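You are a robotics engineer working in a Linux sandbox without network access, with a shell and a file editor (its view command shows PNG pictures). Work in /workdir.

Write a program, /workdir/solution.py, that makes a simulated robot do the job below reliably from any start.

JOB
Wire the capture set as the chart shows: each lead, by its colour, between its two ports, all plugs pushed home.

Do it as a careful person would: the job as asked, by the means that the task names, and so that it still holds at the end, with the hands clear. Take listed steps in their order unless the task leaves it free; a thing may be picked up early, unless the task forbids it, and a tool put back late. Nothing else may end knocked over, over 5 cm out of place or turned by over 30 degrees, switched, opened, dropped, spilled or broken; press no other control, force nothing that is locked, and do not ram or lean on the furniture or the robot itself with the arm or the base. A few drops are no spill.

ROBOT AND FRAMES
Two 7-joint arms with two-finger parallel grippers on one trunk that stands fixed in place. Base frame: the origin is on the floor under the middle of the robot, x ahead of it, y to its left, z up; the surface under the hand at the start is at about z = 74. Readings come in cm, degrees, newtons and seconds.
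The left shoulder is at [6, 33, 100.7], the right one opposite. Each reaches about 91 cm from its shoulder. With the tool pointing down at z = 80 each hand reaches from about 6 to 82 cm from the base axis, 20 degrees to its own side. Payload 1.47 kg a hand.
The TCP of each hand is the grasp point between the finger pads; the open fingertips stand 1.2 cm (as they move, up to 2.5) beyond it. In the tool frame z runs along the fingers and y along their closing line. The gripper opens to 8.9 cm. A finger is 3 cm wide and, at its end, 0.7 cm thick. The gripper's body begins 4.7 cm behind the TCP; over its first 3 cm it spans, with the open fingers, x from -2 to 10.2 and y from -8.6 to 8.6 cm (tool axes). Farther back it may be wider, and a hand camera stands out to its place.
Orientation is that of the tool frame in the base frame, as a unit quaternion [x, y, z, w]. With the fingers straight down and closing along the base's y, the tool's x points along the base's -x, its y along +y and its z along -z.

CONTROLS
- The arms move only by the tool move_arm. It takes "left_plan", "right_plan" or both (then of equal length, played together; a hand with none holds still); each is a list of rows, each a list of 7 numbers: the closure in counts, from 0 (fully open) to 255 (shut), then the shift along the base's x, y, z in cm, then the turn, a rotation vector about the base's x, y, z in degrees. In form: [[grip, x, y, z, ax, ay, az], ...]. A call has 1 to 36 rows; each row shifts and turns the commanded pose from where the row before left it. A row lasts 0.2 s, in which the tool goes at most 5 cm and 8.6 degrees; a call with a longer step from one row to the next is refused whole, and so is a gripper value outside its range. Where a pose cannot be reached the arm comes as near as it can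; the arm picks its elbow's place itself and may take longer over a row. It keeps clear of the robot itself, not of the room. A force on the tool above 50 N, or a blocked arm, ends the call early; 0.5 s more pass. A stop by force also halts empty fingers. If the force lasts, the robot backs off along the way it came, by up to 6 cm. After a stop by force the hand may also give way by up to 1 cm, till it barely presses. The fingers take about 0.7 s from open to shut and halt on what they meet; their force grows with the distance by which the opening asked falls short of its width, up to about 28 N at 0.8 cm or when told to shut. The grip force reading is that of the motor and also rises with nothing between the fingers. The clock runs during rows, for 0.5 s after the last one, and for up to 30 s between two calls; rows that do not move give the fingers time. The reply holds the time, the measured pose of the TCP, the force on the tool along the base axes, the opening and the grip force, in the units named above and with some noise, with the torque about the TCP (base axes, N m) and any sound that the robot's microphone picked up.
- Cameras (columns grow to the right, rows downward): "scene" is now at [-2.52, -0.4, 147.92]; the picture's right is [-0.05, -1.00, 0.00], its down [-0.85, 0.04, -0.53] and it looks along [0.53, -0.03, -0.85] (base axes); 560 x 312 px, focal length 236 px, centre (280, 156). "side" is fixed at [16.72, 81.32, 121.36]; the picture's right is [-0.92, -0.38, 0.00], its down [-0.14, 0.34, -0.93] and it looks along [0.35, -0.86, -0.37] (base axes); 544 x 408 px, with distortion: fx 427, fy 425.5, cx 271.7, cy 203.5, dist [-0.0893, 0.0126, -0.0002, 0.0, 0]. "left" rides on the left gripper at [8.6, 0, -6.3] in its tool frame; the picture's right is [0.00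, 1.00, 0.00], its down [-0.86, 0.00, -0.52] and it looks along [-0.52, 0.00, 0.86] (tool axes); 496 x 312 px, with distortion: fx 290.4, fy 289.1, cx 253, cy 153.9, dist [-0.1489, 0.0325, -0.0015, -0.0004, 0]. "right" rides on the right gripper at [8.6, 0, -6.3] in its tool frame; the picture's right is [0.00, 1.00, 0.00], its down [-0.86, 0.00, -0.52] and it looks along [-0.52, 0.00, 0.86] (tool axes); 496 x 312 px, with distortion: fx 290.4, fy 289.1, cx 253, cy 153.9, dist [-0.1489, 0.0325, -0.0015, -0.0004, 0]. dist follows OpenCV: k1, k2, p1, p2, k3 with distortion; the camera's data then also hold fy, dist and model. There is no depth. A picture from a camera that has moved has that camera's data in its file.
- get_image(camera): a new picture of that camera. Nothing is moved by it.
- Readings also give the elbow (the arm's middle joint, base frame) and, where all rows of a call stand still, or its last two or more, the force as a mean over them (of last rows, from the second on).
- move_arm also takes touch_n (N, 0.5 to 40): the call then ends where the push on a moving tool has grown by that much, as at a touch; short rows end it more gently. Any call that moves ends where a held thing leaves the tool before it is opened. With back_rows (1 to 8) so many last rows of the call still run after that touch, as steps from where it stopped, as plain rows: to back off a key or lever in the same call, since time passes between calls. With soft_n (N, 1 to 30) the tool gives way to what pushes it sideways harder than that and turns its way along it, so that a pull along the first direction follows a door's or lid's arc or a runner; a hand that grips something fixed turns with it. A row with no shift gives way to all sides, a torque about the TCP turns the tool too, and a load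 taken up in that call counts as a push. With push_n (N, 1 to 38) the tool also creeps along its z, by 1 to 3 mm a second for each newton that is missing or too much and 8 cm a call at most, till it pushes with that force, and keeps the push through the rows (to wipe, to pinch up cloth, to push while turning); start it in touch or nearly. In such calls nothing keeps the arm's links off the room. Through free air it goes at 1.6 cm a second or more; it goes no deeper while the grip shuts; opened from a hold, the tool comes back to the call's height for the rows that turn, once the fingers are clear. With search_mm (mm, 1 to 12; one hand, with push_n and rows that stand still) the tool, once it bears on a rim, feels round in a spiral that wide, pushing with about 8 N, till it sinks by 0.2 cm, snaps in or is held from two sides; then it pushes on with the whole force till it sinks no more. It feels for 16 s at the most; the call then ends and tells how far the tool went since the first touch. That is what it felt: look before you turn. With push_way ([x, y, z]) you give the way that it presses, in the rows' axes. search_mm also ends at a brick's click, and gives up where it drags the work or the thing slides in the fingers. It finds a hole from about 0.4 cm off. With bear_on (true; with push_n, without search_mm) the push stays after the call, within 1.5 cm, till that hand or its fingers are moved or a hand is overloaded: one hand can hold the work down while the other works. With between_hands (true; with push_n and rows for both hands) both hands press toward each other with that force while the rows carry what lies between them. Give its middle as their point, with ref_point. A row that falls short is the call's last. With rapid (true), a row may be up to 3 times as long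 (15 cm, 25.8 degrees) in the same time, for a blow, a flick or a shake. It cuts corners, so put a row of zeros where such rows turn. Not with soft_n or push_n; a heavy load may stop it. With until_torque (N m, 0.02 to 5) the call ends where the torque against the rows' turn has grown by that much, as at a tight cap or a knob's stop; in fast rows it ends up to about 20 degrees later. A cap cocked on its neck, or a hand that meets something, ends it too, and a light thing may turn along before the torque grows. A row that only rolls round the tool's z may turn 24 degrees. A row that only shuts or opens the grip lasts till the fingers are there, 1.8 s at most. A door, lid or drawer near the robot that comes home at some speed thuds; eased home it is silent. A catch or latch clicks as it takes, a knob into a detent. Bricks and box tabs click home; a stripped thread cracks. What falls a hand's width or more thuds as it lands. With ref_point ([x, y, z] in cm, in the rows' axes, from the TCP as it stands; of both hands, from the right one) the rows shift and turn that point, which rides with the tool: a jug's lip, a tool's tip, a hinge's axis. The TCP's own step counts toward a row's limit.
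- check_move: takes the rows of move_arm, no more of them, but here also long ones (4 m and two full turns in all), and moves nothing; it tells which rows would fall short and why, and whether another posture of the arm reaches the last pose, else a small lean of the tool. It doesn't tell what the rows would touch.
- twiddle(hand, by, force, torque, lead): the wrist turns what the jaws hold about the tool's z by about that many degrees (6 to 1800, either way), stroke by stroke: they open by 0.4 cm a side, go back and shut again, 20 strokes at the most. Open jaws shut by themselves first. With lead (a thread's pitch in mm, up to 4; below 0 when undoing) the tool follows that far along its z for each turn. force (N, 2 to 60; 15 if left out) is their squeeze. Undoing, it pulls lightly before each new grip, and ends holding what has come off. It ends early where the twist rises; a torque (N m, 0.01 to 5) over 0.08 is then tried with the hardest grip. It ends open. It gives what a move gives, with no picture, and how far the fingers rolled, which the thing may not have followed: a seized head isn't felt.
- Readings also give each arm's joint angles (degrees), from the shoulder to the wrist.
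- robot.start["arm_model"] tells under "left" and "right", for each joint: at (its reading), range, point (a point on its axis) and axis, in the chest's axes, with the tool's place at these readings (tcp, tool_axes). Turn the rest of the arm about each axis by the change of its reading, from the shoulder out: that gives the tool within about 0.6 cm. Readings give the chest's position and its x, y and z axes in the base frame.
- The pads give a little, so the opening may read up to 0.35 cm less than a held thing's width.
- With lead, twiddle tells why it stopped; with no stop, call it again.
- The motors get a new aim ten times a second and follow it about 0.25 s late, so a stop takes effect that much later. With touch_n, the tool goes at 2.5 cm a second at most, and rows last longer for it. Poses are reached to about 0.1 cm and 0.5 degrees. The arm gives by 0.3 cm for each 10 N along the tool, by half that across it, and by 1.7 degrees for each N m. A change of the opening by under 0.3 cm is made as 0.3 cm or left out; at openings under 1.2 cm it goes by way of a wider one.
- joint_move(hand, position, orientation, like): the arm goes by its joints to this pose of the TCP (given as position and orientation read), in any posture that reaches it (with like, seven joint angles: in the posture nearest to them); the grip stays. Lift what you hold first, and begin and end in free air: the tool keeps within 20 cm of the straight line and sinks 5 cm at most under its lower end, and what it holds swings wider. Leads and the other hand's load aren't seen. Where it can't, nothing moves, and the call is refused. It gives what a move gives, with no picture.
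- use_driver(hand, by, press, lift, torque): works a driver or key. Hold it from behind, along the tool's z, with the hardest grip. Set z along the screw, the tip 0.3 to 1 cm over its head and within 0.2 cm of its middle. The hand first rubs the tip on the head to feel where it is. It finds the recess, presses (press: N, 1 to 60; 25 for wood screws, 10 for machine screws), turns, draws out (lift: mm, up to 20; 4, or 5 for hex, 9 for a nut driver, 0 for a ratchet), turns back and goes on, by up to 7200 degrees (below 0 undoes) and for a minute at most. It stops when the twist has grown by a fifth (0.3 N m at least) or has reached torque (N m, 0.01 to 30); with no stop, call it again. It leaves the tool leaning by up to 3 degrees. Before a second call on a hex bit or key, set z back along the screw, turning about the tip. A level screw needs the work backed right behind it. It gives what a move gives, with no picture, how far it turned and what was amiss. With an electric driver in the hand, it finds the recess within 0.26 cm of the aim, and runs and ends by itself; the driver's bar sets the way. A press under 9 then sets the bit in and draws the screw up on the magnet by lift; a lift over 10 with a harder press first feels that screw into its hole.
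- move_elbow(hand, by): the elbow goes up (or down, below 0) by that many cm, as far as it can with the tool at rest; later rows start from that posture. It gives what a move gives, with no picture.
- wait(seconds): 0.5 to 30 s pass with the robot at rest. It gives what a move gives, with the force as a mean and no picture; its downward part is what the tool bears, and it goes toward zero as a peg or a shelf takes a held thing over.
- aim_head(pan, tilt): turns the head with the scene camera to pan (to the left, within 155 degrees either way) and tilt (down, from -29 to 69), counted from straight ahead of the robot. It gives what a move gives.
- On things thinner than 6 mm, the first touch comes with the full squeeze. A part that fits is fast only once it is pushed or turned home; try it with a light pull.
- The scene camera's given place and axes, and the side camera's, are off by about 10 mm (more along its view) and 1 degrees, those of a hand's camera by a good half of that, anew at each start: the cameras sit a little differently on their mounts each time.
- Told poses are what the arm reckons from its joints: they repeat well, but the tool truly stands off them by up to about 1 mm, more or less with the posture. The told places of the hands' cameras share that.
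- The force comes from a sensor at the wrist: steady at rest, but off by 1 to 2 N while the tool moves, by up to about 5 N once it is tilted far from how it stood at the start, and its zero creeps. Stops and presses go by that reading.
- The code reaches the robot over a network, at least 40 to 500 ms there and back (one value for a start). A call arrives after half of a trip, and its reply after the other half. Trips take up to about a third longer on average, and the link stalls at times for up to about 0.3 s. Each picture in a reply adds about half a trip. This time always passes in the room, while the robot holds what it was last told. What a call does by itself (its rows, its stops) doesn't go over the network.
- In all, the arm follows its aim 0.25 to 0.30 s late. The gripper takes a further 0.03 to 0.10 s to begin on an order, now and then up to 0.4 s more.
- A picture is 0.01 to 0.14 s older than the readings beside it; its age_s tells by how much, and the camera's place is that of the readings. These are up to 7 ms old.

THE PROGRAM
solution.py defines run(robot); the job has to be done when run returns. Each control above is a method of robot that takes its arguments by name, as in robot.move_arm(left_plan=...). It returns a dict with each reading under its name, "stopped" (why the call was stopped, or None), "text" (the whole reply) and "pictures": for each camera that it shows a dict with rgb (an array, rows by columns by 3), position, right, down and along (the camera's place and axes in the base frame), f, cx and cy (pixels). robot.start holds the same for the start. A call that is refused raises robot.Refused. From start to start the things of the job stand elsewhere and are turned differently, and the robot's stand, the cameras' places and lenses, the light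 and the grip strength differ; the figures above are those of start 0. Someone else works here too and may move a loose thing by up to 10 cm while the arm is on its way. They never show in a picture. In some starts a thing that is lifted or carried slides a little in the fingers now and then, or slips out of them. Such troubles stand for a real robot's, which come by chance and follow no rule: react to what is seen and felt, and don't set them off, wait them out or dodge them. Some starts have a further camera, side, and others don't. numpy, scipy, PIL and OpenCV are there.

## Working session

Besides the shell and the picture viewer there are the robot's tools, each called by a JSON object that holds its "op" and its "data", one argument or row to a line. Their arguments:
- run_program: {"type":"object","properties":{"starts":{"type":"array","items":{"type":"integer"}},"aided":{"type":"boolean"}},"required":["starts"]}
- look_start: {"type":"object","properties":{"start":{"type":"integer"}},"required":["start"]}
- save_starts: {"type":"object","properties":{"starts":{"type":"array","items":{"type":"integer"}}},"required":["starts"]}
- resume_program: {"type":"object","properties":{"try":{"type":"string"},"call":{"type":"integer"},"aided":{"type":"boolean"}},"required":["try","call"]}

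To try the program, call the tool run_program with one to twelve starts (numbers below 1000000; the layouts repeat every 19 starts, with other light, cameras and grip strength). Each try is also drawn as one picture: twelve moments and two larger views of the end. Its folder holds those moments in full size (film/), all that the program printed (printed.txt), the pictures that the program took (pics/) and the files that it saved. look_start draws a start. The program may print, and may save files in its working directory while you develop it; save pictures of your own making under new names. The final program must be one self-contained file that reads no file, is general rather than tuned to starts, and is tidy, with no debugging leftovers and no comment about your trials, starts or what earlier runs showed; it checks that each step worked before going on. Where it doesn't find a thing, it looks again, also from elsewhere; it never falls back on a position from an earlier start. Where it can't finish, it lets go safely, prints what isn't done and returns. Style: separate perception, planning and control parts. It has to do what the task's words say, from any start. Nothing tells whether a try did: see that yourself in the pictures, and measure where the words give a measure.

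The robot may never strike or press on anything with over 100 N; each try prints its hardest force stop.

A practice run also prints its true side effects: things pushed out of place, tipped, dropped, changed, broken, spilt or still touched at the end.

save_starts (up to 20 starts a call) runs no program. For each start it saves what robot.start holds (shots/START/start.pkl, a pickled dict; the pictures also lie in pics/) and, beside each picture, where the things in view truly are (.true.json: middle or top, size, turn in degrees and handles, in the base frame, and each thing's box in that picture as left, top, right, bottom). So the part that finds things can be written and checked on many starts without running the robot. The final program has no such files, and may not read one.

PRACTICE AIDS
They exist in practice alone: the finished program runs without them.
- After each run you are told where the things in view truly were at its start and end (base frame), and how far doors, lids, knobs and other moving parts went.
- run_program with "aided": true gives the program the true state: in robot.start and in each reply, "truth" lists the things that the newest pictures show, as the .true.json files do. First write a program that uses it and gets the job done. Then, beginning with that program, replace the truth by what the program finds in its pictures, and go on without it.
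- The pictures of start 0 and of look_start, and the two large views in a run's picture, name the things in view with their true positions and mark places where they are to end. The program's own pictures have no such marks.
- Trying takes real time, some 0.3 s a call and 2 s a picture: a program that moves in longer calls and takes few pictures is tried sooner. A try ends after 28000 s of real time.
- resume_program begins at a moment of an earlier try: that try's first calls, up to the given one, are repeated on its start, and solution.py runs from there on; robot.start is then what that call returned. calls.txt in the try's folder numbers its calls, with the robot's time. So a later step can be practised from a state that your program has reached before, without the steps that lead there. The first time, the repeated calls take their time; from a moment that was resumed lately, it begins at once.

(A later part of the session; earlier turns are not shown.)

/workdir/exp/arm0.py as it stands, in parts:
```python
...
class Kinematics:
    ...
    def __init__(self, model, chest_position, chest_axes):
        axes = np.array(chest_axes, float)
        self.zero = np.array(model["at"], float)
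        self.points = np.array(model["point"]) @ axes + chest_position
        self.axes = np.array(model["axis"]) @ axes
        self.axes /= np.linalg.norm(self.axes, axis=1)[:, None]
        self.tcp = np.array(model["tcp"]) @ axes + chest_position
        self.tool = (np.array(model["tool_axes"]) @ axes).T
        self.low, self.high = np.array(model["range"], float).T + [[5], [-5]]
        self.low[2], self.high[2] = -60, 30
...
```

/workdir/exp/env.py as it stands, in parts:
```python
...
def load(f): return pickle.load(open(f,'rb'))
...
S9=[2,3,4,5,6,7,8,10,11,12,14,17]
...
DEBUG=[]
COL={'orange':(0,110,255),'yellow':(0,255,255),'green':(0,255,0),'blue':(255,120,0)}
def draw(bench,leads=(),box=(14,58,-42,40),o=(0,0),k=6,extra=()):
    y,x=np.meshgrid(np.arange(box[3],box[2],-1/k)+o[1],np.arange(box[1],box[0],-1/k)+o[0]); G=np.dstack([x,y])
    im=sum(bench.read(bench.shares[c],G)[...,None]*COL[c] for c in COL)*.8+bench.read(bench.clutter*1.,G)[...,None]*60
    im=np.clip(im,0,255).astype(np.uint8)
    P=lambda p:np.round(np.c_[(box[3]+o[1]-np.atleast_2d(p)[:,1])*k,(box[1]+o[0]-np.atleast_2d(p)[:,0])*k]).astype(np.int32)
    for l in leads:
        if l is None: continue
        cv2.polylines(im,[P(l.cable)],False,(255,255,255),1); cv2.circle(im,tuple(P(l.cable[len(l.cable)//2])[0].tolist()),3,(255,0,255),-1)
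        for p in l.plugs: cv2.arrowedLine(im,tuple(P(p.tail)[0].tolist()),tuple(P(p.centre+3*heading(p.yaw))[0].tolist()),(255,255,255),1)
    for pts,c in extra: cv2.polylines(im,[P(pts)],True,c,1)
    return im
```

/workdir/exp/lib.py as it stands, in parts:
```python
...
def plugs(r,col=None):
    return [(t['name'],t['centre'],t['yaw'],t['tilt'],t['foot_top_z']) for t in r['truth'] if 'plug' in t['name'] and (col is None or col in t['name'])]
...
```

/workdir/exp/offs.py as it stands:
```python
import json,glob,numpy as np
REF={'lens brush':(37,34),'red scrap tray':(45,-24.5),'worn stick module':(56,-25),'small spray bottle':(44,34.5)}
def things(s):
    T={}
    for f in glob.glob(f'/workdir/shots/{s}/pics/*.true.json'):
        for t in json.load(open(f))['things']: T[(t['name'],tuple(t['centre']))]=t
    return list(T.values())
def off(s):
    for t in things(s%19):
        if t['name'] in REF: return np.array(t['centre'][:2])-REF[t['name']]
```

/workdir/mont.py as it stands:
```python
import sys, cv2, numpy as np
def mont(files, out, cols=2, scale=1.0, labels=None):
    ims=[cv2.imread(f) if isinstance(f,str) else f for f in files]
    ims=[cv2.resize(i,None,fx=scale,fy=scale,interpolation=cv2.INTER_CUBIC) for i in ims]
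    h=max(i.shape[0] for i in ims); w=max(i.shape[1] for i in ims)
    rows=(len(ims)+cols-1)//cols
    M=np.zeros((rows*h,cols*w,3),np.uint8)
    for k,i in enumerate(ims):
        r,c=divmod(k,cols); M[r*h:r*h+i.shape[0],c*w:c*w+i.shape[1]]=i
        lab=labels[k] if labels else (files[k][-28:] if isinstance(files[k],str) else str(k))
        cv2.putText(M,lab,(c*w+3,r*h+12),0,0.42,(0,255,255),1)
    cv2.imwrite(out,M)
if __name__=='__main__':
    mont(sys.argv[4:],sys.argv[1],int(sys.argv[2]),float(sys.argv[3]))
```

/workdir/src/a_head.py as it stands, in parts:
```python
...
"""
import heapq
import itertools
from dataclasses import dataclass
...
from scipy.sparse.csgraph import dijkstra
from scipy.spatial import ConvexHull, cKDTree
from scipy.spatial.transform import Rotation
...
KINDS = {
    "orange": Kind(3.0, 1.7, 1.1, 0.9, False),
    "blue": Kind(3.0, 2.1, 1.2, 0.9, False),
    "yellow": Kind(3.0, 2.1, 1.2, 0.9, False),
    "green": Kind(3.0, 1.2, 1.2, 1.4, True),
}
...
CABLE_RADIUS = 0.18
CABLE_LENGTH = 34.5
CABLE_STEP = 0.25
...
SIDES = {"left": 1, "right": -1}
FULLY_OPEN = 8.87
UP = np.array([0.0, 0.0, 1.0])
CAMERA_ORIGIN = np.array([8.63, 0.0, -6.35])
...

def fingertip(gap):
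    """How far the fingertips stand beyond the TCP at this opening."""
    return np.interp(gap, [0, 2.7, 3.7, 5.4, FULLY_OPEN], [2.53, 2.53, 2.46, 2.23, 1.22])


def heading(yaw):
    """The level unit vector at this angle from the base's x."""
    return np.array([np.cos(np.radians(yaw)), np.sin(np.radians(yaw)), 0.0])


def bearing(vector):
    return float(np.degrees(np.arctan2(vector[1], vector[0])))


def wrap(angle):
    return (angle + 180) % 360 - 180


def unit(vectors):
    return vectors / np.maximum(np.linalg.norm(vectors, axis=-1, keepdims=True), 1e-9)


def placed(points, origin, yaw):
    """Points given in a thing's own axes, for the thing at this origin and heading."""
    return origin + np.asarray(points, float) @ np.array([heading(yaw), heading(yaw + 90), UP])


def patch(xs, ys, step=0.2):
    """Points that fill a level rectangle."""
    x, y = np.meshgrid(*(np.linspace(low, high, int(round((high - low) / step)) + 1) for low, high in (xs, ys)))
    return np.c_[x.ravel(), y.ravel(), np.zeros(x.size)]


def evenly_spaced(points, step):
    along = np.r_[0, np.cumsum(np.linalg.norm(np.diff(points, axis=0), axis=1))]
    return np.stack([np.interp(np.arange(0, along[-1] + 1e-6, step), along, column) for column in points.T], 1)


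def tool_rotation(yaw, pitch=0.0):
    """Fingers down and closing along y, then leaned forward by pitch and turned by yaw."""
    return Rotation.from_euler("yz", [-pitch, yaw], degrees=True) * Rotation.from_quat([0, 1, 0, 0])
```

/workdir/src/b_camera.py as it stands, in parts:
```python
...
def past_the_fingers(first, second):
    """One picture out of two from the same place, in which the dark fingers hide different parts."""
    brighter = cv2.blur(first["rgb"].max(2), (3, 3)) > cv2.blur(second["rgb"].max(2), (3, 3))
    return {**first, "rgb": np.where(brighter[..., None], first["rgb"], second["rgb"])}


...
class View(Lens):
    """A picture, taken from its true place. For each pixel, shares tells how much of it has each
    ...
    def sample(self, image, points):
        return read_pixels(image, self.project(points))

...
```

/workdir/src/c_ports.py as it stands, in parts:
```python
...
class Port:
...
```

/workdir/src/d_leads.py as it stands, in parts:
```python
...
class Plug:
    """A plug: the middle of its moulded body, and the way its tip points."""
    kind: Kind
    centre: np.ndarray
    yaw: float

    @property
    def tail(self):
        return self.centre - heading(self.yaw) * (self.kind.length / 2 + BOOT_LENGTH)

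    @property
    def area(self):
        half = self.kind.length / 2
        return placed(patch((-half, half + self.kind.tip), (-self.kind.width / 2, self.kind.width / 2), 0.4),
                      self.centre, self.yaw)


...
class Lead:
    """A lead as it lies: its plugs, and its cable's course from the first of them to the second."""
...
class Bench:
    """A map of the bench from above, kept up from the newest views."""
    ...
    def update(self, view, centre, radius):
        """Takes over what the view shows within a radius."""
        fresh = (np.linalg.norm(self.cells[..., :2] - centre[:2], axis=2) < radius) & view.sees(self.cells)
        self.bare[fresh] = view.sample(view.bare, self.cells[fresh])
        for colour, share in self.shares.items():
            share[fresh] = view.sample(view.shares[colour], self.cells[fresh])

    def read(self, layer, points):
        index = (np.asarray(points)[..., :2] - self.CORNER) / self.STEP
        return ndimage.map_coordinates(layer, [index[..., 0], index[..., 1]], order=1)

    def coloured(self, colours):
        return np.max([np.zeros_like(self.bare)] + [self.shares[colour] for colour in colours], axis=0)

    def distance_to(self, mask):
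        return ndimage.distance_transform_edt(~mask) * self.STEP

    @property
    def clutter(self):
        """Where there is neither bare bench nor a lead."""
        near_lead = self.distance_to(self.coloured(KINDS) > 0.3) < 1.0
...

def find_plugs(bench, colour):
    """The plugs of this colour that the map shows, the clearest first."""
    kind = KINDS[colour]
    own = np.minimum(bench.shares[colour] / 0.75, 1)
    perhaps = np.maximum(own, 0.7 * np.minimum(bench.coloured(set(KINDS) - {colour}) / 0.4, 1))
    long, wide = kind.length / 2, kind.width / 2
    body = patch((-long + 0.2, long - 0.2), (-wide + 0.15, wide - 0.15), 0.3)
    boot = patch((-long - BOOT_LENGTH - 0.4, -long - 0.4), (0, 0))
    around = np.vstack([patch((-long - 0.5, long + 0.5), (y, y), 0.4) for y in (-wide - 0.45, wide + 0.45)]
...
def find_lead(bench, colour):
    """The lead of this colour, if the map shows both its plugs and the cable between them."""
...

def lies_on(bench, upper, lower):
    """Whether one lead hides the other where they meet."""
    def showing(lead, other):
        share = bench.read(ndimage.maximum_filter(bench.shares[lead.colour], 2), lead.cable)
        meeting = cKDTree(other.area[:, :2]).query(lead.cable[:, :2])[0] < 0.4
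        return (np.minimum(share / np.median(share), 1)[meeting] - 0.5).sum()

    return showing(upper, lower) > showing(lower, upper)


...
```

```bash
cd /workdir; python3 - <<'E'
s=open('src/d_leads.py').read()
old=s[s.index("    @property\n    def clutter"):s.index("def find_plugs")]
new='''    def forget(self, lead):
        """Wipes a lead off the map, as it no longer lies there."""
        self.shares[lead.colour][:] = 0
        self.bare[self.distance_from(lead.area) < 1.5] = 1

    def clutter(self, leads):
        """Where there is something else than bare bench, thin cables and these leads."""
        taken = self.bare < 0.5
        for lead in leads:
            taken &= self.distance_from(lead.area) > 1.0
        return ndimage.binary_opening(taken, np.ones((6, 6)))

    def back_edge(self):
        """The x at which the widest strip of bare bench ends."""
        middle = np.abs(self.cells[0, :, 1]) < 12
        strips = ndimage.label(self.bare[:, middle].mean(1) > 0.4)[0]
        return self.cells[strips == 1 + np.bincount(strips)[1:].argmax(), 0, 0].max()


'''
s=s.replace(old,new)
s=s.replace('''    def distance_to(self, mask):
        return ndimage.distance_transform_edt(~mask) * self.STEP
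''','''    def distance_to(self, mask):
        return ndimage.distance_transform_edt(~mask) * self.STEP

    def distance_from(self, points):
        return cKDTree(points[:, :2]).query(self.cells[..., :2], distance_upper_bound=3)[0]
''')
s=s.replace('''def lies_on(''','''def followed(view, lead, centre):
    """The lead with its cable, near a centre, shifted sideways to where a near view shows it; None
    if the view shows it elsewhere."""
    sideways = unit(np.cross(UP, np.gradient(lead.cable, axis=0)))
    offsets = np.arange(-1.2, 1.21, 0.05)
    across = view.sample(view.shares[lead.colour], lead.cable[:, None] + offsets[:, None] * sideways[:, None])
    ridge = ndimage.gaussian_filter(across, (2, 3), mode="nearest") * np.exp(-offsets ** 2 / 3)
    near = np.linalg.norm(lead.cable - centre, axis=1) < 5
    shown = near & (ridge.max(1) > 0.2)
    if shown.sum() < 0.7 * near.sum():
        return None
    shifts = ndimage.gaussian_filter1d(np.interp(np.arange(len(near)), np.flatnonzero(shown), offsets[ridge.argmax(1)][shown]), 2)
    return Lead(lead.colour, lead.plugs, lead.cable + shifts[:, None] * sideways)


def lies_on(''')
s=s.replace('''    @property
    def area(self):
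        return np.vstack([self.cable]''','''    @property
    def middle(self):
        return self.cable[len(self.cable) // 2]

    @property
    def area(self):
        return np.vstack([self.cable]''')
open('src/d_leads.py','w').write(s)
s=open('src/a_head.py').read()
s=s.replace("import heapq\n","import functools\nimport heapq\n")
s=s.replace("import ConvexHull, cKDTree","import ConvexHull, cKDTree")
s=s.replace('''FULLY_OPEN = 8.87
''','''SHOULDER = np.array([6.0, 33.0, 100.7])
WRIST_BEHIND_TCP = 24.7
WRIST_REACH = (25.5, 69.5)
FULLY_OPEN = 8.87
FINGER_HALF_WIDTH = 1.55
FINGER_THICKNESS = 0.7
FINGERTIP = 2.53
''')
s=s.replace(s[s.index("def fingertip("):s.index("def heading(")],"")
open('src/a_head.py','w').write(s)
E
cat > src/e_plan.py <<'E'
# ======================================================================================
# Planning: postures
# ======================================================================================


def within_reach(side, points):
    """Whether this hand, pointing down, reaches the points."""
    span = np.linalg.norm(points + UP * WRIST_BEHIND_TCP - SHOULDER * [1, SIDES[side], 1], axis=-1)
    return (span > WRIST_REACH[0]) & (span < WRIST_REACH[1])


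class Kinematics:
    """An arm's joints. Postures are sought that stay well inside the joints' ranges."""
    EASY_LOW = np.array([-60, -90, -15, 25, -100, -30, -150.0])
    EASY_HIGH = np.array([130, 90, -15, 160, 100, 150, 150.0])

    def __init__(self, model, chest_position, chest_axes):
        chest_axes = np.array(chest_axes, float)
        self.zero = np.array(model["at"], float)
        self.points = np.array(model["point"]) @ chest_axes + chest_position
        self.axes = unit(np.array(model["axis"]) @ chest_axes)
        self.tcp = np.array(model["tcp"]) @ chest_axes + chest_position
        self.tool = (np.array(model["tool_axes"]) @ chest_axes).T
        self.low, self.high = np.array(model["range"], float).T + [[5], [-5]]
        self.low[2], self.high[2] = -60, 30

    def forward(self, angles):
        turns = Rotation.from_rotvec(self.axes * (angles - self.zero)[:, None], degrees=True).as_matrix()
        position, frame = self.tcp, self.tool
        for turn, point in zip(turns[::-1], self.points[::-1]):
            position, frame = point + turn @ (position - point), turn @ frame
        return position, frame

    def solve(self, pose, seed):
        """The posture for a pose near a seed, and its effort: over 100 where it falls short."""
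        goal = pose[1].as_matrix()

        def misses(angles):
            position, frame = self.forward(angles)
            strain = (angles - np.clip(angles, self.EASY_LOW, self.EASY_HIGH)) * [1, 1, 0.3, 1, 1, 1, 1]
            return np.r_[position - pose[0], 10 * (frame - goal).ravel(), 0.01 * strain]

        fit = least_squares(misses, np.clip(seed, self.low + 1, self.high - 1), bounds=(self.low, self.high),
                            x_scale=30, ftol=1e-4, max_nfev=40)
        return fit.x, 300 * np.abs(fit.fun[:12]).max() + 100 * np.linalg.norm(fit.fun[12:])

    def course(self, poses):
        """The posture to begin in for going through the poses, and the greatest effort on the way."""
        courses = []
        for roll in (-120, 0, 120):
            first, effort = self.solve(poses[0], np.array([45, 0, -15, 100, 0, 90, roll], float))
            angles = first
            for pose in poses[1:] if effort < 100 else []:
                angles, next_effort = self.solve(pose, angles)
                effort = max(effort, next_effort)
            courses.append((first, effort))
        return min(courses, key=lambda course: course[1])


def camera_pose(place, yaw, tilt):
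    """The tool's pose that puts its camera at a place, looking tilt degrees ahead of straight down."""
    rotation = tool_rotation(yaw, tilt - 31)
    return place - rotation.apply(CAMERA_ORIGIN), rotation


# ======================================================================================
# Planning: grasps
# ======================================================================================

PLUG_PITCH = 15.0
PLUG_PLAY = 1.2
HANG = 20.5
LAID_REACH = 17.7
LAID_SPREAD = 9.0


def plug_grasp(plug):
    """The tool's pose that holds a plug from behind, the fingers just short of its front and its underside."""
    lean = np.radians(PLUG_PITCH)
    ahead = FINGERTIP * np.sin(lean) + FINGER_HALF_WIDTH * np.cos(lean)
    below = FINGERTIP * np.cos(lean) + FINGER_HALF_WIDTH * np.sin(lean)
    offset = [plug.kind.length / 2 - 0.35 - ahead, 0, below + 0.13 - plug.kind.height / 2]
    return placed(offset, plug.centre, plug.yaw), tool_rotation(plug.yaw, PLUG_PITCH)


def seated_plug(colour, port):
    kind = KINDS[colour]
    return Plug(kind, port.place - [kind.length / 2, 0, 0], 0.0)


def finger_zone(plug):
    """The part of the bench that has to be bare for taking a plug."""
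    side = (plug.kind.width + PLUG_PLAY) / 2 + FINGER_THICKNESS
    return placed(patch((-2.2, 2.0), (-side, side), 0.5), plug.centre, plug.yaw)


def hand_outline(gap):
    """The gripper's body and camera from above, for a tool at yaw 0."""
    side = 4.6 + 0.45 * gap
    return np.vstack([patch((-2, 2), (-side, side), 1), patch((-10.2, -2), (-2.5, 2.5), 1)])


@dataclass
class Pinch:
    """A place to take a cable: inward heads into its bend; quarter is the tool's yaw from there."""
    point: np.ndarray
    inward: float
    quarter: float
    gap: float
    off_middle: float
    cost: float


def find_pinches(bench, lead, clutter):
    """Places near the middle of a lead's cable where the fingers find room, the best first."""
    from_clutter = bench.distance_to(clutter)
    from_others = bench.distance_to(clutter | (bench.coloured(set(KINDS) - {lead.colour}) > 0.3))
    middle, span = len(lead.cable) // 2, int(FINGER_HALF_WIDTH / CABLE_STEP)
    own, pinches = cKDTree(lead.cable[:, :2]), []
    for k in range(max(middle - 40, 2 * span), min(middle + 41, len(lead.cable) - 2 * span), 2):
        point = lead.cable[k - span:k + span + 1].mean(0)
        along = bearing(lead.cable[k + span] - lead.cable[k - span])
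        bend = lead.cable[max(k - 4 * span, 0):k + 4 * span + 1].mean(0) - point
        inward = along + 90 * np.sign(bend @ heading(along + 90) + 1e-9)
        far = cKDTree(np.delete(lead.area, np.s_[max(k - 3 * span, 0):min(k + 3 * span, len(lead.cable))], 0)[:, :2])
        off_middle = abs(k - middle) * CABLE_STEP
        for gap in (1.4, 2.2):
            jaws = patch((-FINGER_HALF_WIDTH, FINGER_HALF_WIDTH), (-gap / 2 - FINGER_THICKNESS, gap / 2 + FINGER_THICKNESS))
            tips, jaws = (placed(part, point, along)[:, :2] for part in (jaws[np.abs(jaws[:, 1]) > gap / 2 - 0.1], jaws))
            room = min(bench.read(from_others, jaws).min(), far.query(jaws)[0].min() - CABLE_RADIUS,
                       own.query(tips)[0].min() - CABLE_RADIUS)
            for quarter in (90, -90):
                overhead = bench.read(from_clutter, placed(hand_outline(gap), point, inward + quarter))
                cost = 0.3 * off_middle + 8 * max(0.55 - room, 0) + 4 * max(1.2 - overhead.min(), 0) + (overhead < 0.1).sum()
                pinches.append(Pinch(point, inward, quarter, gap, off_middle, cost))
    return sorted(pinches, key=lambda pinch: pinch.cost)


@dataclass
class Site:
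    """A place to lay a lead: where the middle of its cable comes to lie, and the way its plugs point."""
    point: np.ndarray
    yaw: float


def carry_course(lead, pinch, site, turn):
    """The tool's poses for peeling a lead off the bench, taking it over, and laying it down plugs
    first. turn is the angle by which the tool swings on the way."""
    yaw = pinch.inward + pinch.quarter
    start, end = (point + UP * (FINGERTIP - CABLE_RADIUS) for point in (pinch.point, site.point))
    to_plugs = (np.mean([plug.centre for plug in lead.plugs], axis=0) - pinch.point) * [1, 1, 0]
    top = HANG + pinch.off_middle + 5
    peel = [(start + to_plugs * share + UP * top * height, tool_rotation(yaw))
            for share, height in ((0.15, 0.37), (0.5, 0.76), (0.6, 1))]
    radius = LAID_REACH + 0.3 + pinch.off_middle
    end = end - heading(site.yaw) * np.clip(pinch.off_middle - 4, 0, 2)
    hang = end + heading(site.yaw) * (radius - 1) + UP * top
    over = [(peel[-1][0] + (hang - peel[-1][0]) * share, tool_rotation(yaw + turn * share)) for share in (0.25, 0.5, 0.75, 1)]
    lay = [(end + heading(site.yaw) * radius * (1 - np.cos(angle)) + UP * ((radius + 1) * np.sin(angle) + 0.4), over[-1][1])
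           for angle in np.radians([88, 75, 60, 45, 30, 15, 0])]
    return peel, over, lay


# ======================================================================================
# Planning: the order of work
# ======================================================================================


def plain_lead(colour, plugs):
    """A lead whose cable lies in a plain U behind two plugs."""
    first, second = (plug.tail for plug in plugs)
    depth = (CABLE_LENGTH - 0.5 * np.linalg.norm(first - second)) / 2
    angles = np.linspace(0, np.pi, 60)[:, None]
    cable = ((first + second) / 2 + np.cos(angles) * (first - second) / 2
             - np.abs(np.sin(angles)) ** 0.8 * depth * heading(plugs[0].yaw))
    return Lead(colour, plugs, evenly_spaced(cable, CABLE_STEP))


def laid_lead(colour, site):
    return plain_lead(colour, [Plug(KINDS[colour], placed([LAID_REACH - 0.4, side * LAID_SPREAD / 2, 0], site.point, site.yaw), site.yaw)
                               for side in (1, -1)])


def distance(first, second):
    return cKDTree(first[:, :2]).query(second[:, :2])[0].min()


def hands_for_site(site):
    poses = site.point + np.array([UP * FINGERTIP, heading(site.yaw) * LAID_REACH + UP * (HANG + 8)])
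    return {side for side in SIDES if within_reach(side, poses).all()}


def find_sites(bench, ports, clutter):
    """Places for laying a lead: lanes that head for the ports, and places crosswise beside them."""
    face, left, right = ports[0].place[0], ports[0].place[1], ports[-1].place[1]
    level = bench.height + CABLE_RADIUS
    sites = [Site(np.array([face - 28, y, level]), 0.0) for y in np.arange(right - 2, left + 1, 2.0)]
    sites += [Site(np.array([face - back, end + side * beyond, level]), side * way)
              for side, end in ((1, left), (-1, right)) for back in (23.5, 20)
              for beyond, way in ((3, 90.0), (7, 90.0), (24, -90.0), (28, -90.0))]
    from_clutter = bench.distance_to(clutter)
    return [site for site in sites
            if hands_for_site(site) and bench.read(from_clutter, laid_lead("blue", site).area).min() > 2]


def pairing(lead, ports):
    """Which plug goes to which port, and which first: the one that leads the way, so that its cable
    is not drawn across the other."""
    pairs = list(zip(sorted(lead.plugs, key=lambda plug: -plug.centre[1]), ports))
    return pairs if sum(port.place[1] - plug.centre[1] for plug, port in pairs) > 0 else pairs[::-1]


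class Order:
    """Finds the cheapest run of carries and wirings that gets the loose leads into their ports.

    A state tells for each loose lead where it is: where it lies now, at a site, or wired.
    """
    HERE, WIRED = -1, -2

    def __init__(self, bench, leads, ports, sites, fixed, surcharges):
        self.bench, self.leads, self.sites, self.fixed, self.surcharges = bench, leads, sites, fixed, surcharges
        self.ports = [ports[lead.colour] for lead in leads]
        for name in ("shape", "apart", "plug_room", "in_the_way", "wiring", "hindrance", "hands"):
            setattr(self, name, functools.cache(getattr(self, name)))

    def shape(self, k, at):
        colour = self.leads[k].colour
        if at == self.WIRED:
            return plain_lead(colour, [seated_plug(colour, port) for port in self.ports[k]])
        return self.leads[k] if at == self.HERE else laid_lead(colour, self.sites[at])

    def apart(self, k, at, other, other_at):
        return distance(self.shape(k, at).area, self.shape(other, other_at).area)

    def plug_room(self, k, at, other=None, other_at=None):
        """The cost of taking a lead's plugs next to another lead, or next to what is fixed."""
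        things = self.fixed if other is None else self.shape(other, other_at).area
        room = distance(things, np.vstack([finger_zone(plug) for plug in self.shape(k, at).plugs]))
        return 6 * max(0.8 - room, 0) + (0 if at == self.HERE else 0.5 * max(2.3 - room, 0))

    def in_the_way(self, k, at, other, other_at):
        """Whether another loose lead lies where this one passes on its way to its ports."""
        swept = ConvexHull(np.vstack([self.shape(k, at).area, self.shape(k, self.WIRED).area])[:, :2]).equations
        return (self.shape(other, other_at).area[:, :2] @ swept[:, :2].T + swept[:, 2]).max(1).min() < 0.7

    def wiring(self, k, at):
        """The cost of wiring a lead from a place, apart from the other loose leads."""
        lead = self.shape(k, at)
        (first, port), (second, _) = pairing(lead, self.ports[k])
        stretch = np.linalg.norm(seated_plug(lead.colour, port).tail - second.tail)
        askew = max(abs(wrap(plug.yaw)) for plug in lead.plugs)
        inner = lead.cable[16:-16]
        cramped = min(distance(finger_zone(plug), np.vstack([inner, other.area])) for plug, other in ((first, second), (second, first)))
        return (0.01 * stretch + 0.2 * max(stretch - 22, 0) + 0.05 * max(askew - 40, 0) + 6 * max(0.6 - cramped, 0)
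                + self.plug_room(k, at) + self.surcharges.get((lead.colour, "wire"), 0) * (at == self.HERE))

    def hindrance(self, k, other):
        """The cost of lifting a lead while another still lies where it does now."""
        lead, neighbour = self.leads[k], self.leads[other]
        covered = self.apart(k, self.HERE, other, self.HERE) < 0.4 and lies_on(self.bench, neighbour, lead)
        return 2.0 * covered + 0.7 * (distance(neighbour.area, lead.middle[None]) < 2.5)

    def hands(self, k, at):
        if at != self.HERE:
            return hands_for_site(self.sites[at])
        cable = self.leads[k].cable
        near_middle = cable[len(cable) // 2 - 20:len(cable) // 2 + 21] + UP * FINGERTIP
        return {side for side in SIDES if within_reach(side, near_middle).sum() > 4}

    def steps(self, state):
        """The steps that can follow a state: their costs, and which lead goes where."""
        for k, at in enumerate(state):
            if at == self.WIRED:
                continue
            others = [(j, place) for j, place in enumerate(state) if j != k]
            loose = [(j, place) for j, place in others if place != self.WIRED]
            yield (self.wiring(k, at) + sum(self.plug_room(k, at, *other) for other in others)
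                   + 5 * sum(self.in_the_way(k, at, *other) for other in loose)), k, self.WIRED
            lift = 1.0
            if at == self.HERE:
                lift += self.surcharges.get((self.leads[k].colour, "carry"), 0)
                lift += sum(self.hindrance(k, j) for j, place in loose if place == self.HERE)
            for site in range(len(self.sites)):
                room = min((self.apart(k, site, *other) for other in loose), default=9)
                if site != at and room > 0.8 and self.hands(k, at) & self.hands(k, site):
                    yield lift + 0.25 * max(3 - room, 0), k, site

    def best(self):
        """The cheapest run of steps, each a lead and its site, or None for wiring it."""
        def least_left(state):
            return sum(min(self.wiring(k, at), 1.2) for k, at in enumerate(state) if at != self.WIRED)

        queue, done = [(0.0, 0.0, (self.HERE,) * len(self.leads), ())], set()
        while True:
            _, cost, state, run = heapq.heappop(queue)
            if set(state) == {self.WIRED}:
                DEBUG.append((round(cost, 2), len(done)))
                return [(self.leads[k], None if to == self.WIRED else self.sites[to]) for k, to in run]
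            if state not in done:
                done.add(state)
                for price, k, to in self.steps(state):
                    after = state[:k] + (to,) + state[k + 1:]
                    if after not in done:
                        heapq.heappush(queue, (cost + price + least_left(after), cost + price, after, run + ((k, to),)))


E
sed -i 's/bench.read(bench.clutter\*1.,G)/bench.read(bench.clutter([l for l in leads if l])*1.,G)/' exp/env.py
cat >> exp/env.py <<'E'
PY=np.array([28.45,23.6,17.5,13.3,9.1,4.9,-4.3,-14.5]); CH={'orange':[0,2],'blue':[1,3],'yellow':[4,6],'green':[5,7]}
E
cat > /tmp/p.py <<'E'
exec(open('/workdir/exp/env.py').read())
M,W=load('exp/mounts.pkl')
ims=[]
for s in S9:
    h='r'; ox,oy=off(s); a=load(f'runs/009_start{s}/{h}sur0.pkl')
    v=View(past_the_fingers(a,load(f'runs/009_start{s}/{h}sur1.pkl')),M[s,h],W[s,h])
    b=Bench(74); b.update(v,v.origin,55)
    leads=[find_lead(b,c) for c in KINDS]; ports=[Port(np.array([55+ox,y+oy,77.2]),0) for y in PY]
    cl=b.clutter(leads)&(b.cells[...,0]>25+ox); t=time.time()
    sites=find_sites(b,ports,cl)
    o=Order(b,leads,{c:[ports[i] for i in CH[c]] for c in CH},sites,b.cells[cl&~ndimage.binary_erosion(cl)],{}); run=o.best()
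    print(s,round(b.back_edge()-ox,1),len(sites),round(time.time()-t,1),DEBUG[-1],' '.join(l.colour[0]+('W' if z is None else '%.0f/%.0f'%(z.point[1]-oy,z.yaw)) for l,z in run))
    ex=[]
    for l in leads:
        p=find_pinches(b,l,cl)[0]; ex.append((placed([[-1.55,-p.gap/2-.7,0],[1.55,-p.gap/2-.7,0],[1.55,p.gap/2+.7,0],[-1.55,p.gap/2+.7,0]],p.point,p.inward+90),(255,0,255)))
        if p.cost>1: print('    ',l.colour,p.off_middle,p.gap,round(p.cost,1))
    ex+=[(laid_lead(l.colour,z).cable,COL[l.colour]) for l,z in run if z]
    ims.append(draw(b,leads,o=(ox,oy),box=(14,58,-46,36),extra=ex))
mont(ims,'v/a.png',3,labels=[str(s) for s in S9])
E
python3 /tmp/p.py
```

```text
2 55.6 19 1.7 (np.float64(8.41), 455) b14/0 y-38/90 g-10/0 bW o24/0 gW y4/0 oW yW
     green 2.0 1.4 3.7
3 55.4 19 1.9 (np.float64(8.75), 439) g-12/0 o14/0 y2/0 o24/0 oW b18/0 bW yW gW
     blue 3.5 2.2 1.0
     yellow 5.0 1.4 1.5
4 55.4 18 2.7 (np.float64(12.12), 2373) b-22/-90 o-12/0 y2/0 yW o2/0 g-12/0 o8/0 oW b8/0 bW gW
     orange 1.0 2.2 1.2
     yellow 3.5 2.2 1.0
5 55.2 16 2.0 (np.float64(8.59), 909) g-18/-90 o16/0 y-0/0 oW yW b8/0 bW g-4/0 gW
     blue 4.0 2.2 1.2
6 55.2 19 1.6 (np.float64(7.66), 321) y-18/-90 b24/0 g-8/0 bW o24/0 gW y4/0 oW yW
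     blue 3.5 2.2 1.0
7 55.4 21 3.3 (np.float64(9.12), 1682) g-18/-90 y12/0 o24/0 y2/0 oW b18/0 bW yW g-4/0 gW
     orange 3.5 2.2 1.0
     green 1.0 1.4 3.4
8 55.4 19 2.0 (np.float64(8.42), 600) b-38/90 g-10/0 o14/0 gW y-10/0 oW b18/0 bW y4/0 yW
     orange 4.5 2.2 1.3
     blue 4.0 2.2 1.2
10 56.8 19 2.3 (np.float64(8.6), 942) b-2/0 y-38/90 b24/0 bW g-4/0 o24/0 gW y4/0 oW yW
     orange 3.5 2.2 1.0
     blue 3.5 2.2 1.0
     yellow 3.5 2.2 2.6
     green 2.0 1.4 2.3
11 55.4 23 1.8 (np.float64(5.82), 466) y-22/-90 b22/0 bW o24/0 gW y4/0 oW yW
     blue 3.5 2.2 1.0
     green 0.0 2.2 3.1
12 55.0 19 2.3 (np.float64(10.94), 545) y-18/-90 b22/0 g-12/0 bW o14/0 oW y4/0 yW gW
     orange 4.0 1.4 1.8
     blue 4.5 1.4 2.3
     yellow 4.0 1.4 1.2
     green 4.0 1.4 1.2
14 55.2 19 1.4 (np.float64(19.7), 382) o6/0 oW y6/0 yW b8/0 g-12/0 bW gW
     orange 9.5 1.4 2.8
     blue 7.0 1.4 2.3
     green 5.0 2.2 1.5
17 55.2 23 3.5 (np.float64(6.82), 1680) y-18/-90 b22/0 bW o24/0 g-4/0 gW y4/0 oW yW
     blue 3.5 2.2 1.0
     green 4.0 2.2 1.2
```

View /workdir/v/a.png

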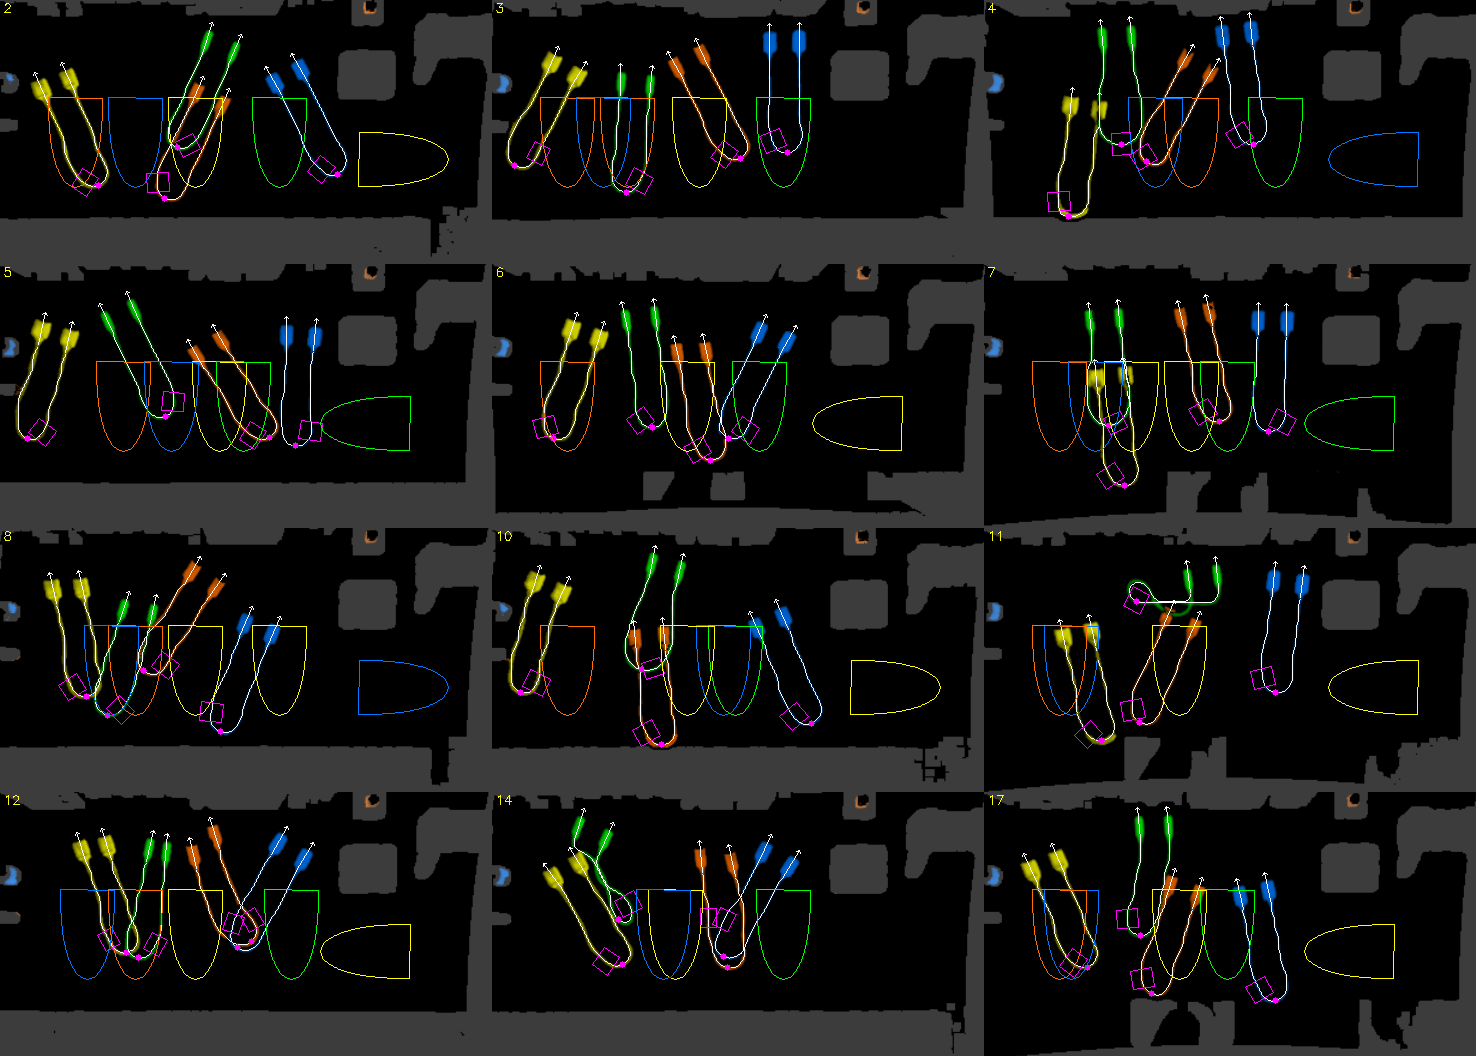

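```bash
cd /workdir; python3 - <<'E'
s=open('src/e_plan.py').read()
old=s[s.index("        point = lead.cable[k - span"):s.index("    return sorted(pinches")]
new='''        chord = lead.cable[[k - span, k + span]]
        point, along = (chord.mean(0) + lead.cable[k]) / 2, bearing(chord[1] - chord[0])
        bend = lead.cable[max(k - 4 * span, 0):k + 4 * span + 1].mean(0) - point
        inward = along + 90 * np.sign(bend @ heading(along + 90) + 1e-9)
        far = cKDTree(np.delete(lead.area, np.s_[max(k - 5 * span, 0):min(k + 5 * span, len(lead.cable))], 0)[:, :2])
        off_middle = abs(k - middle) * CABLE_STEP
        for gap in (1.4, 1.8, 2.2):
            jaws = patch((-FINGER_HALF_WIDTH, FINGER_HALF_WIDTH), (-gap / 2 - FINGER_THICKNESS, gap / 2 + FINGER_THICKNESS), 0.1)
            tips, jaws = (placed(part, point, along)[:, :2] for part in (jaws[np.abs(jaws[:, 1]) > gap / 2 - 0.05], jaws))
            room = min(bench.read(from_others, jaws).min(), far.query(jaws)[0].min() - CABLE_RADIUS)
            own_room = own.query(tips)[0].min() - CABLE_RADIUS
            for quarter in (90, -90):
                cost = (0.4 * off_middle + 8 * max(0.5 - room, 0) + 8 * max(0.2 - own_room, 0) - 0.5 * own_room
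                        + overhead_cost(bench, from_clutter, point, inward + quarter, gap))
                pinches.append(Pinch(point, inward, quarter, gap, off_middle, cost))
'''
s=s.replace(old,new)
old=s[s.index("def hand_outline("):s.index("@dataclass\nclass Pinch")]
new='''def overhead_cost(bench, from_clutter, point, yaw, gap):
    """How badly the gripper's body and camera crowd other things when the fingers are down at a point."""
    side = 4.6 + 0.45 * gap
    outline = np.vstack([patch((-2, 2), (-side, side), 1), patch((-10.2, -2), (-2.5, 2.5), 1)])
    room = bench.read(from_clutter, placed(outline, point, yaw))
    return 3 * max(1.2 - room.min(), 0) + 0.5 * (room < 0.1).sum()


'''
s=s.replace(old,new)
s=s.replace('''    def __init__(self, bench, leads, ports, sites, fixed, surcharges):
        self.bench, self.leads, self.sites, self.fixed, self.surcharges = bench, leads, sites, fixed, surcharges
''','''    def __init__(self, bench, leads, ports, clutter, sites, surcharges):
        self.bench, self.leads, self.sites, self.surcharges = bench, leads, sites, surcharges
        self.from_clutter = bench.distance_to(clutter)
        self.from_fixed = bench.distance_to(clutter | (bench.coloured(set(KINDS) - {lead.colour for lead in leads}) > 0.3))
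''')
s=s.replace('''        things = self.fixed if other is None else self.shape(other, other_at).area
        room = distance(things, np.vstack([finger_zone(plug) for plug in self.shape(k, at).plugs]))
''','''        zone = np.vstack([finger_zone(plug) for plug in self.shape(k, at).plugs])
        room = self.bench.read(self.from_fixed, zone).min() if other is None else distance(self.shape(other, other_at).area, zone)
''')
s=s.replace('''        return (0.01 * stretch''','''        overhead = sum(overhead_cost(self.bench, self.from_clutter, plug.centre - 2 * heading(plug.yaw), plug.yaw,
                                     plug.kind.width + PLUG_PLAY) for plug in lead.plugs)
        return (overhead + 0.01 * stretch''')
s=s.replace("DEBUG.append((round(cost, 2), len(done)))","DEBUG.append((round(float(cost), 2), len(done), run))")
open('src/e_plan.py','w').write(s)
s=open('/tmp/p.py').read()
s=s.replace("sites,b.cells[cl&~ndimage.binary_erosion(cl)],{})","cl,sites,{})").replace("DEBUG[-1],' '.join(l.colour[0]+('W' if z is None else '%.0f/%.0f'%(z.point[1]-oy,z.yaw)) for l,z in run))","DEBUG[-1][:2],' '.join(l.colour[0]+('W' if z is None else '%.0f/%.0f'%(z.point[1]-oy,z.yaw))+'(%.1f)'%c for (l,z),c in zip(run,costs(o,DEBUG[-1][2]))))")
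s=s.replace("ims=[]\n","""ims=[]
def costs(o,run):
    st=[-1]*4
    for k,to in run:
        yield [p for p,kk,t in o.steps(tuple(st)) if (kk,t)==(k,to)][0]; st[k]=to
""")
open('/tmp/p.py','w').write(s)
E
python3 /tmp/p.py
```

```text
2 55.6 19 2.2 (9.21, 668) b-10/0(1.2) y-38/90(1.0) o20/0(3.0) oW(0.2) b18/0(1.0) bW(0.7) gW(0.2) y4/0(1.0) yW(1.0)
     green 2.0 1.4 3.4
3 55.4 19 2.1 (9.4, 582) g-12/0(1.5) o14/0(1.5) y2/0(1.5) o20/0(1.0) oW(0.2) b18/0(1.0) bW(0.7) yW(0.3) g-4/0(1.0) gW(0.8)
4 55.4 18 3.0 (12.75, 2538) b-22/-90(1.0) o-12/0(1.0) y2/0(1.0) yW(0.7) o2/0(1.0) g-12/0(1.0) o8/0(1.0) oW(2.0) b8/0(1.0) bW(1.2) g-4/0(1.0) gW(0.8)
5 55.2 16 2.2 (8.59, 853) g-18/-90(1.3) o16/0(1.9) y-0/0(1.0) oW(0.2) yW(0.2) b8/0(1.0) bW(1.2) g-4/0(1.0) gW(0.8)
6 55.2 19 1.9 (8.65, 358) y-18/-90(1.0) b24/0(1.7) g-8/0(1.1) b18/0(1.0) bW(0.1) o14/0(1.0) oW(0.5) gW(0.2) y4/0(1.0) yW(1.0)
7 55.4 21 4.9 (10.14, 3108) g-18/-90(1.7) y12/0(1.2) o24/0(1.5) y2/0(1.0) o20/0(1.0) oW(0.2) b18/0(1.0) bW(0.7) yW(0.2) g-4/0(1.0) gW(0.8)
     green 1.0 1.8 3.1
8 55.4 19 1.9 (8.49, 451) b-38/90(1.0) g-8/0(1.1) o14/0(1.3) gW(0.2) y-8/0(1.0) oW(0.2) b18/0(1.0) bW(0.7) y4/0(1.0) yW(1.0)
10 56.8 19 2.8 (9.49, 1016) b-10/0(1.0) g-38/90(1.7) o16/0(1.1) y2/0(1.5) oW(0.4) b18/0(1.0) bW(0.7) yW(0.2) g-2/0(1.0) gW(0.8)
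     green 2.0 1.4 1.5
11 55.4 23 3.3 (7.18, 1356) y-22/-90(1.0) o20/0(1.1) g-2/0(1.0) oW(0.2) b18/0(1.0) bW(0.7) gW(0.2) y4/0(1.0) yW(1.0)
     green 0.5 1.8 1.4
12 55.0 19 2.9 (12.55, 877) y-18/-90(3.7) b22/0(1.8) g-12/0(1.4) b18/0(1.0) bW(0.1) o14/0(1.0) oW(0.5) y4/0(1.0) yW(0.2) g-4/0(1.0) gW(0.8)
     orange 4.0 1.4 1.4
     blue 4.5 1.4 2.1
     yellow 4.0 1.8 1.3
     green 3.0 1.4 1.0
14 55.2 19 1.3 (19.88, 383) o6/0(1.7) oW(11.7) y6/0(1.0) yW(0.2) g6/0(1.0) b18/0(1.4) g-4/0(1.0) bW(1.0) gW(0.8)
     orange 9.5 1.4 3.5
     blue 7.0 1.4 2.6
     green 4.5 1.8 1.6
17 55.2 23 3.8 (7.61, 2314) y-18/-90(1.0) o20/0(1.0) g2/0(1.4) oW(0.2) b18/0(1.0) bW(0.7) gW(0.4) y4/0(1.0) yW(1.0)
```

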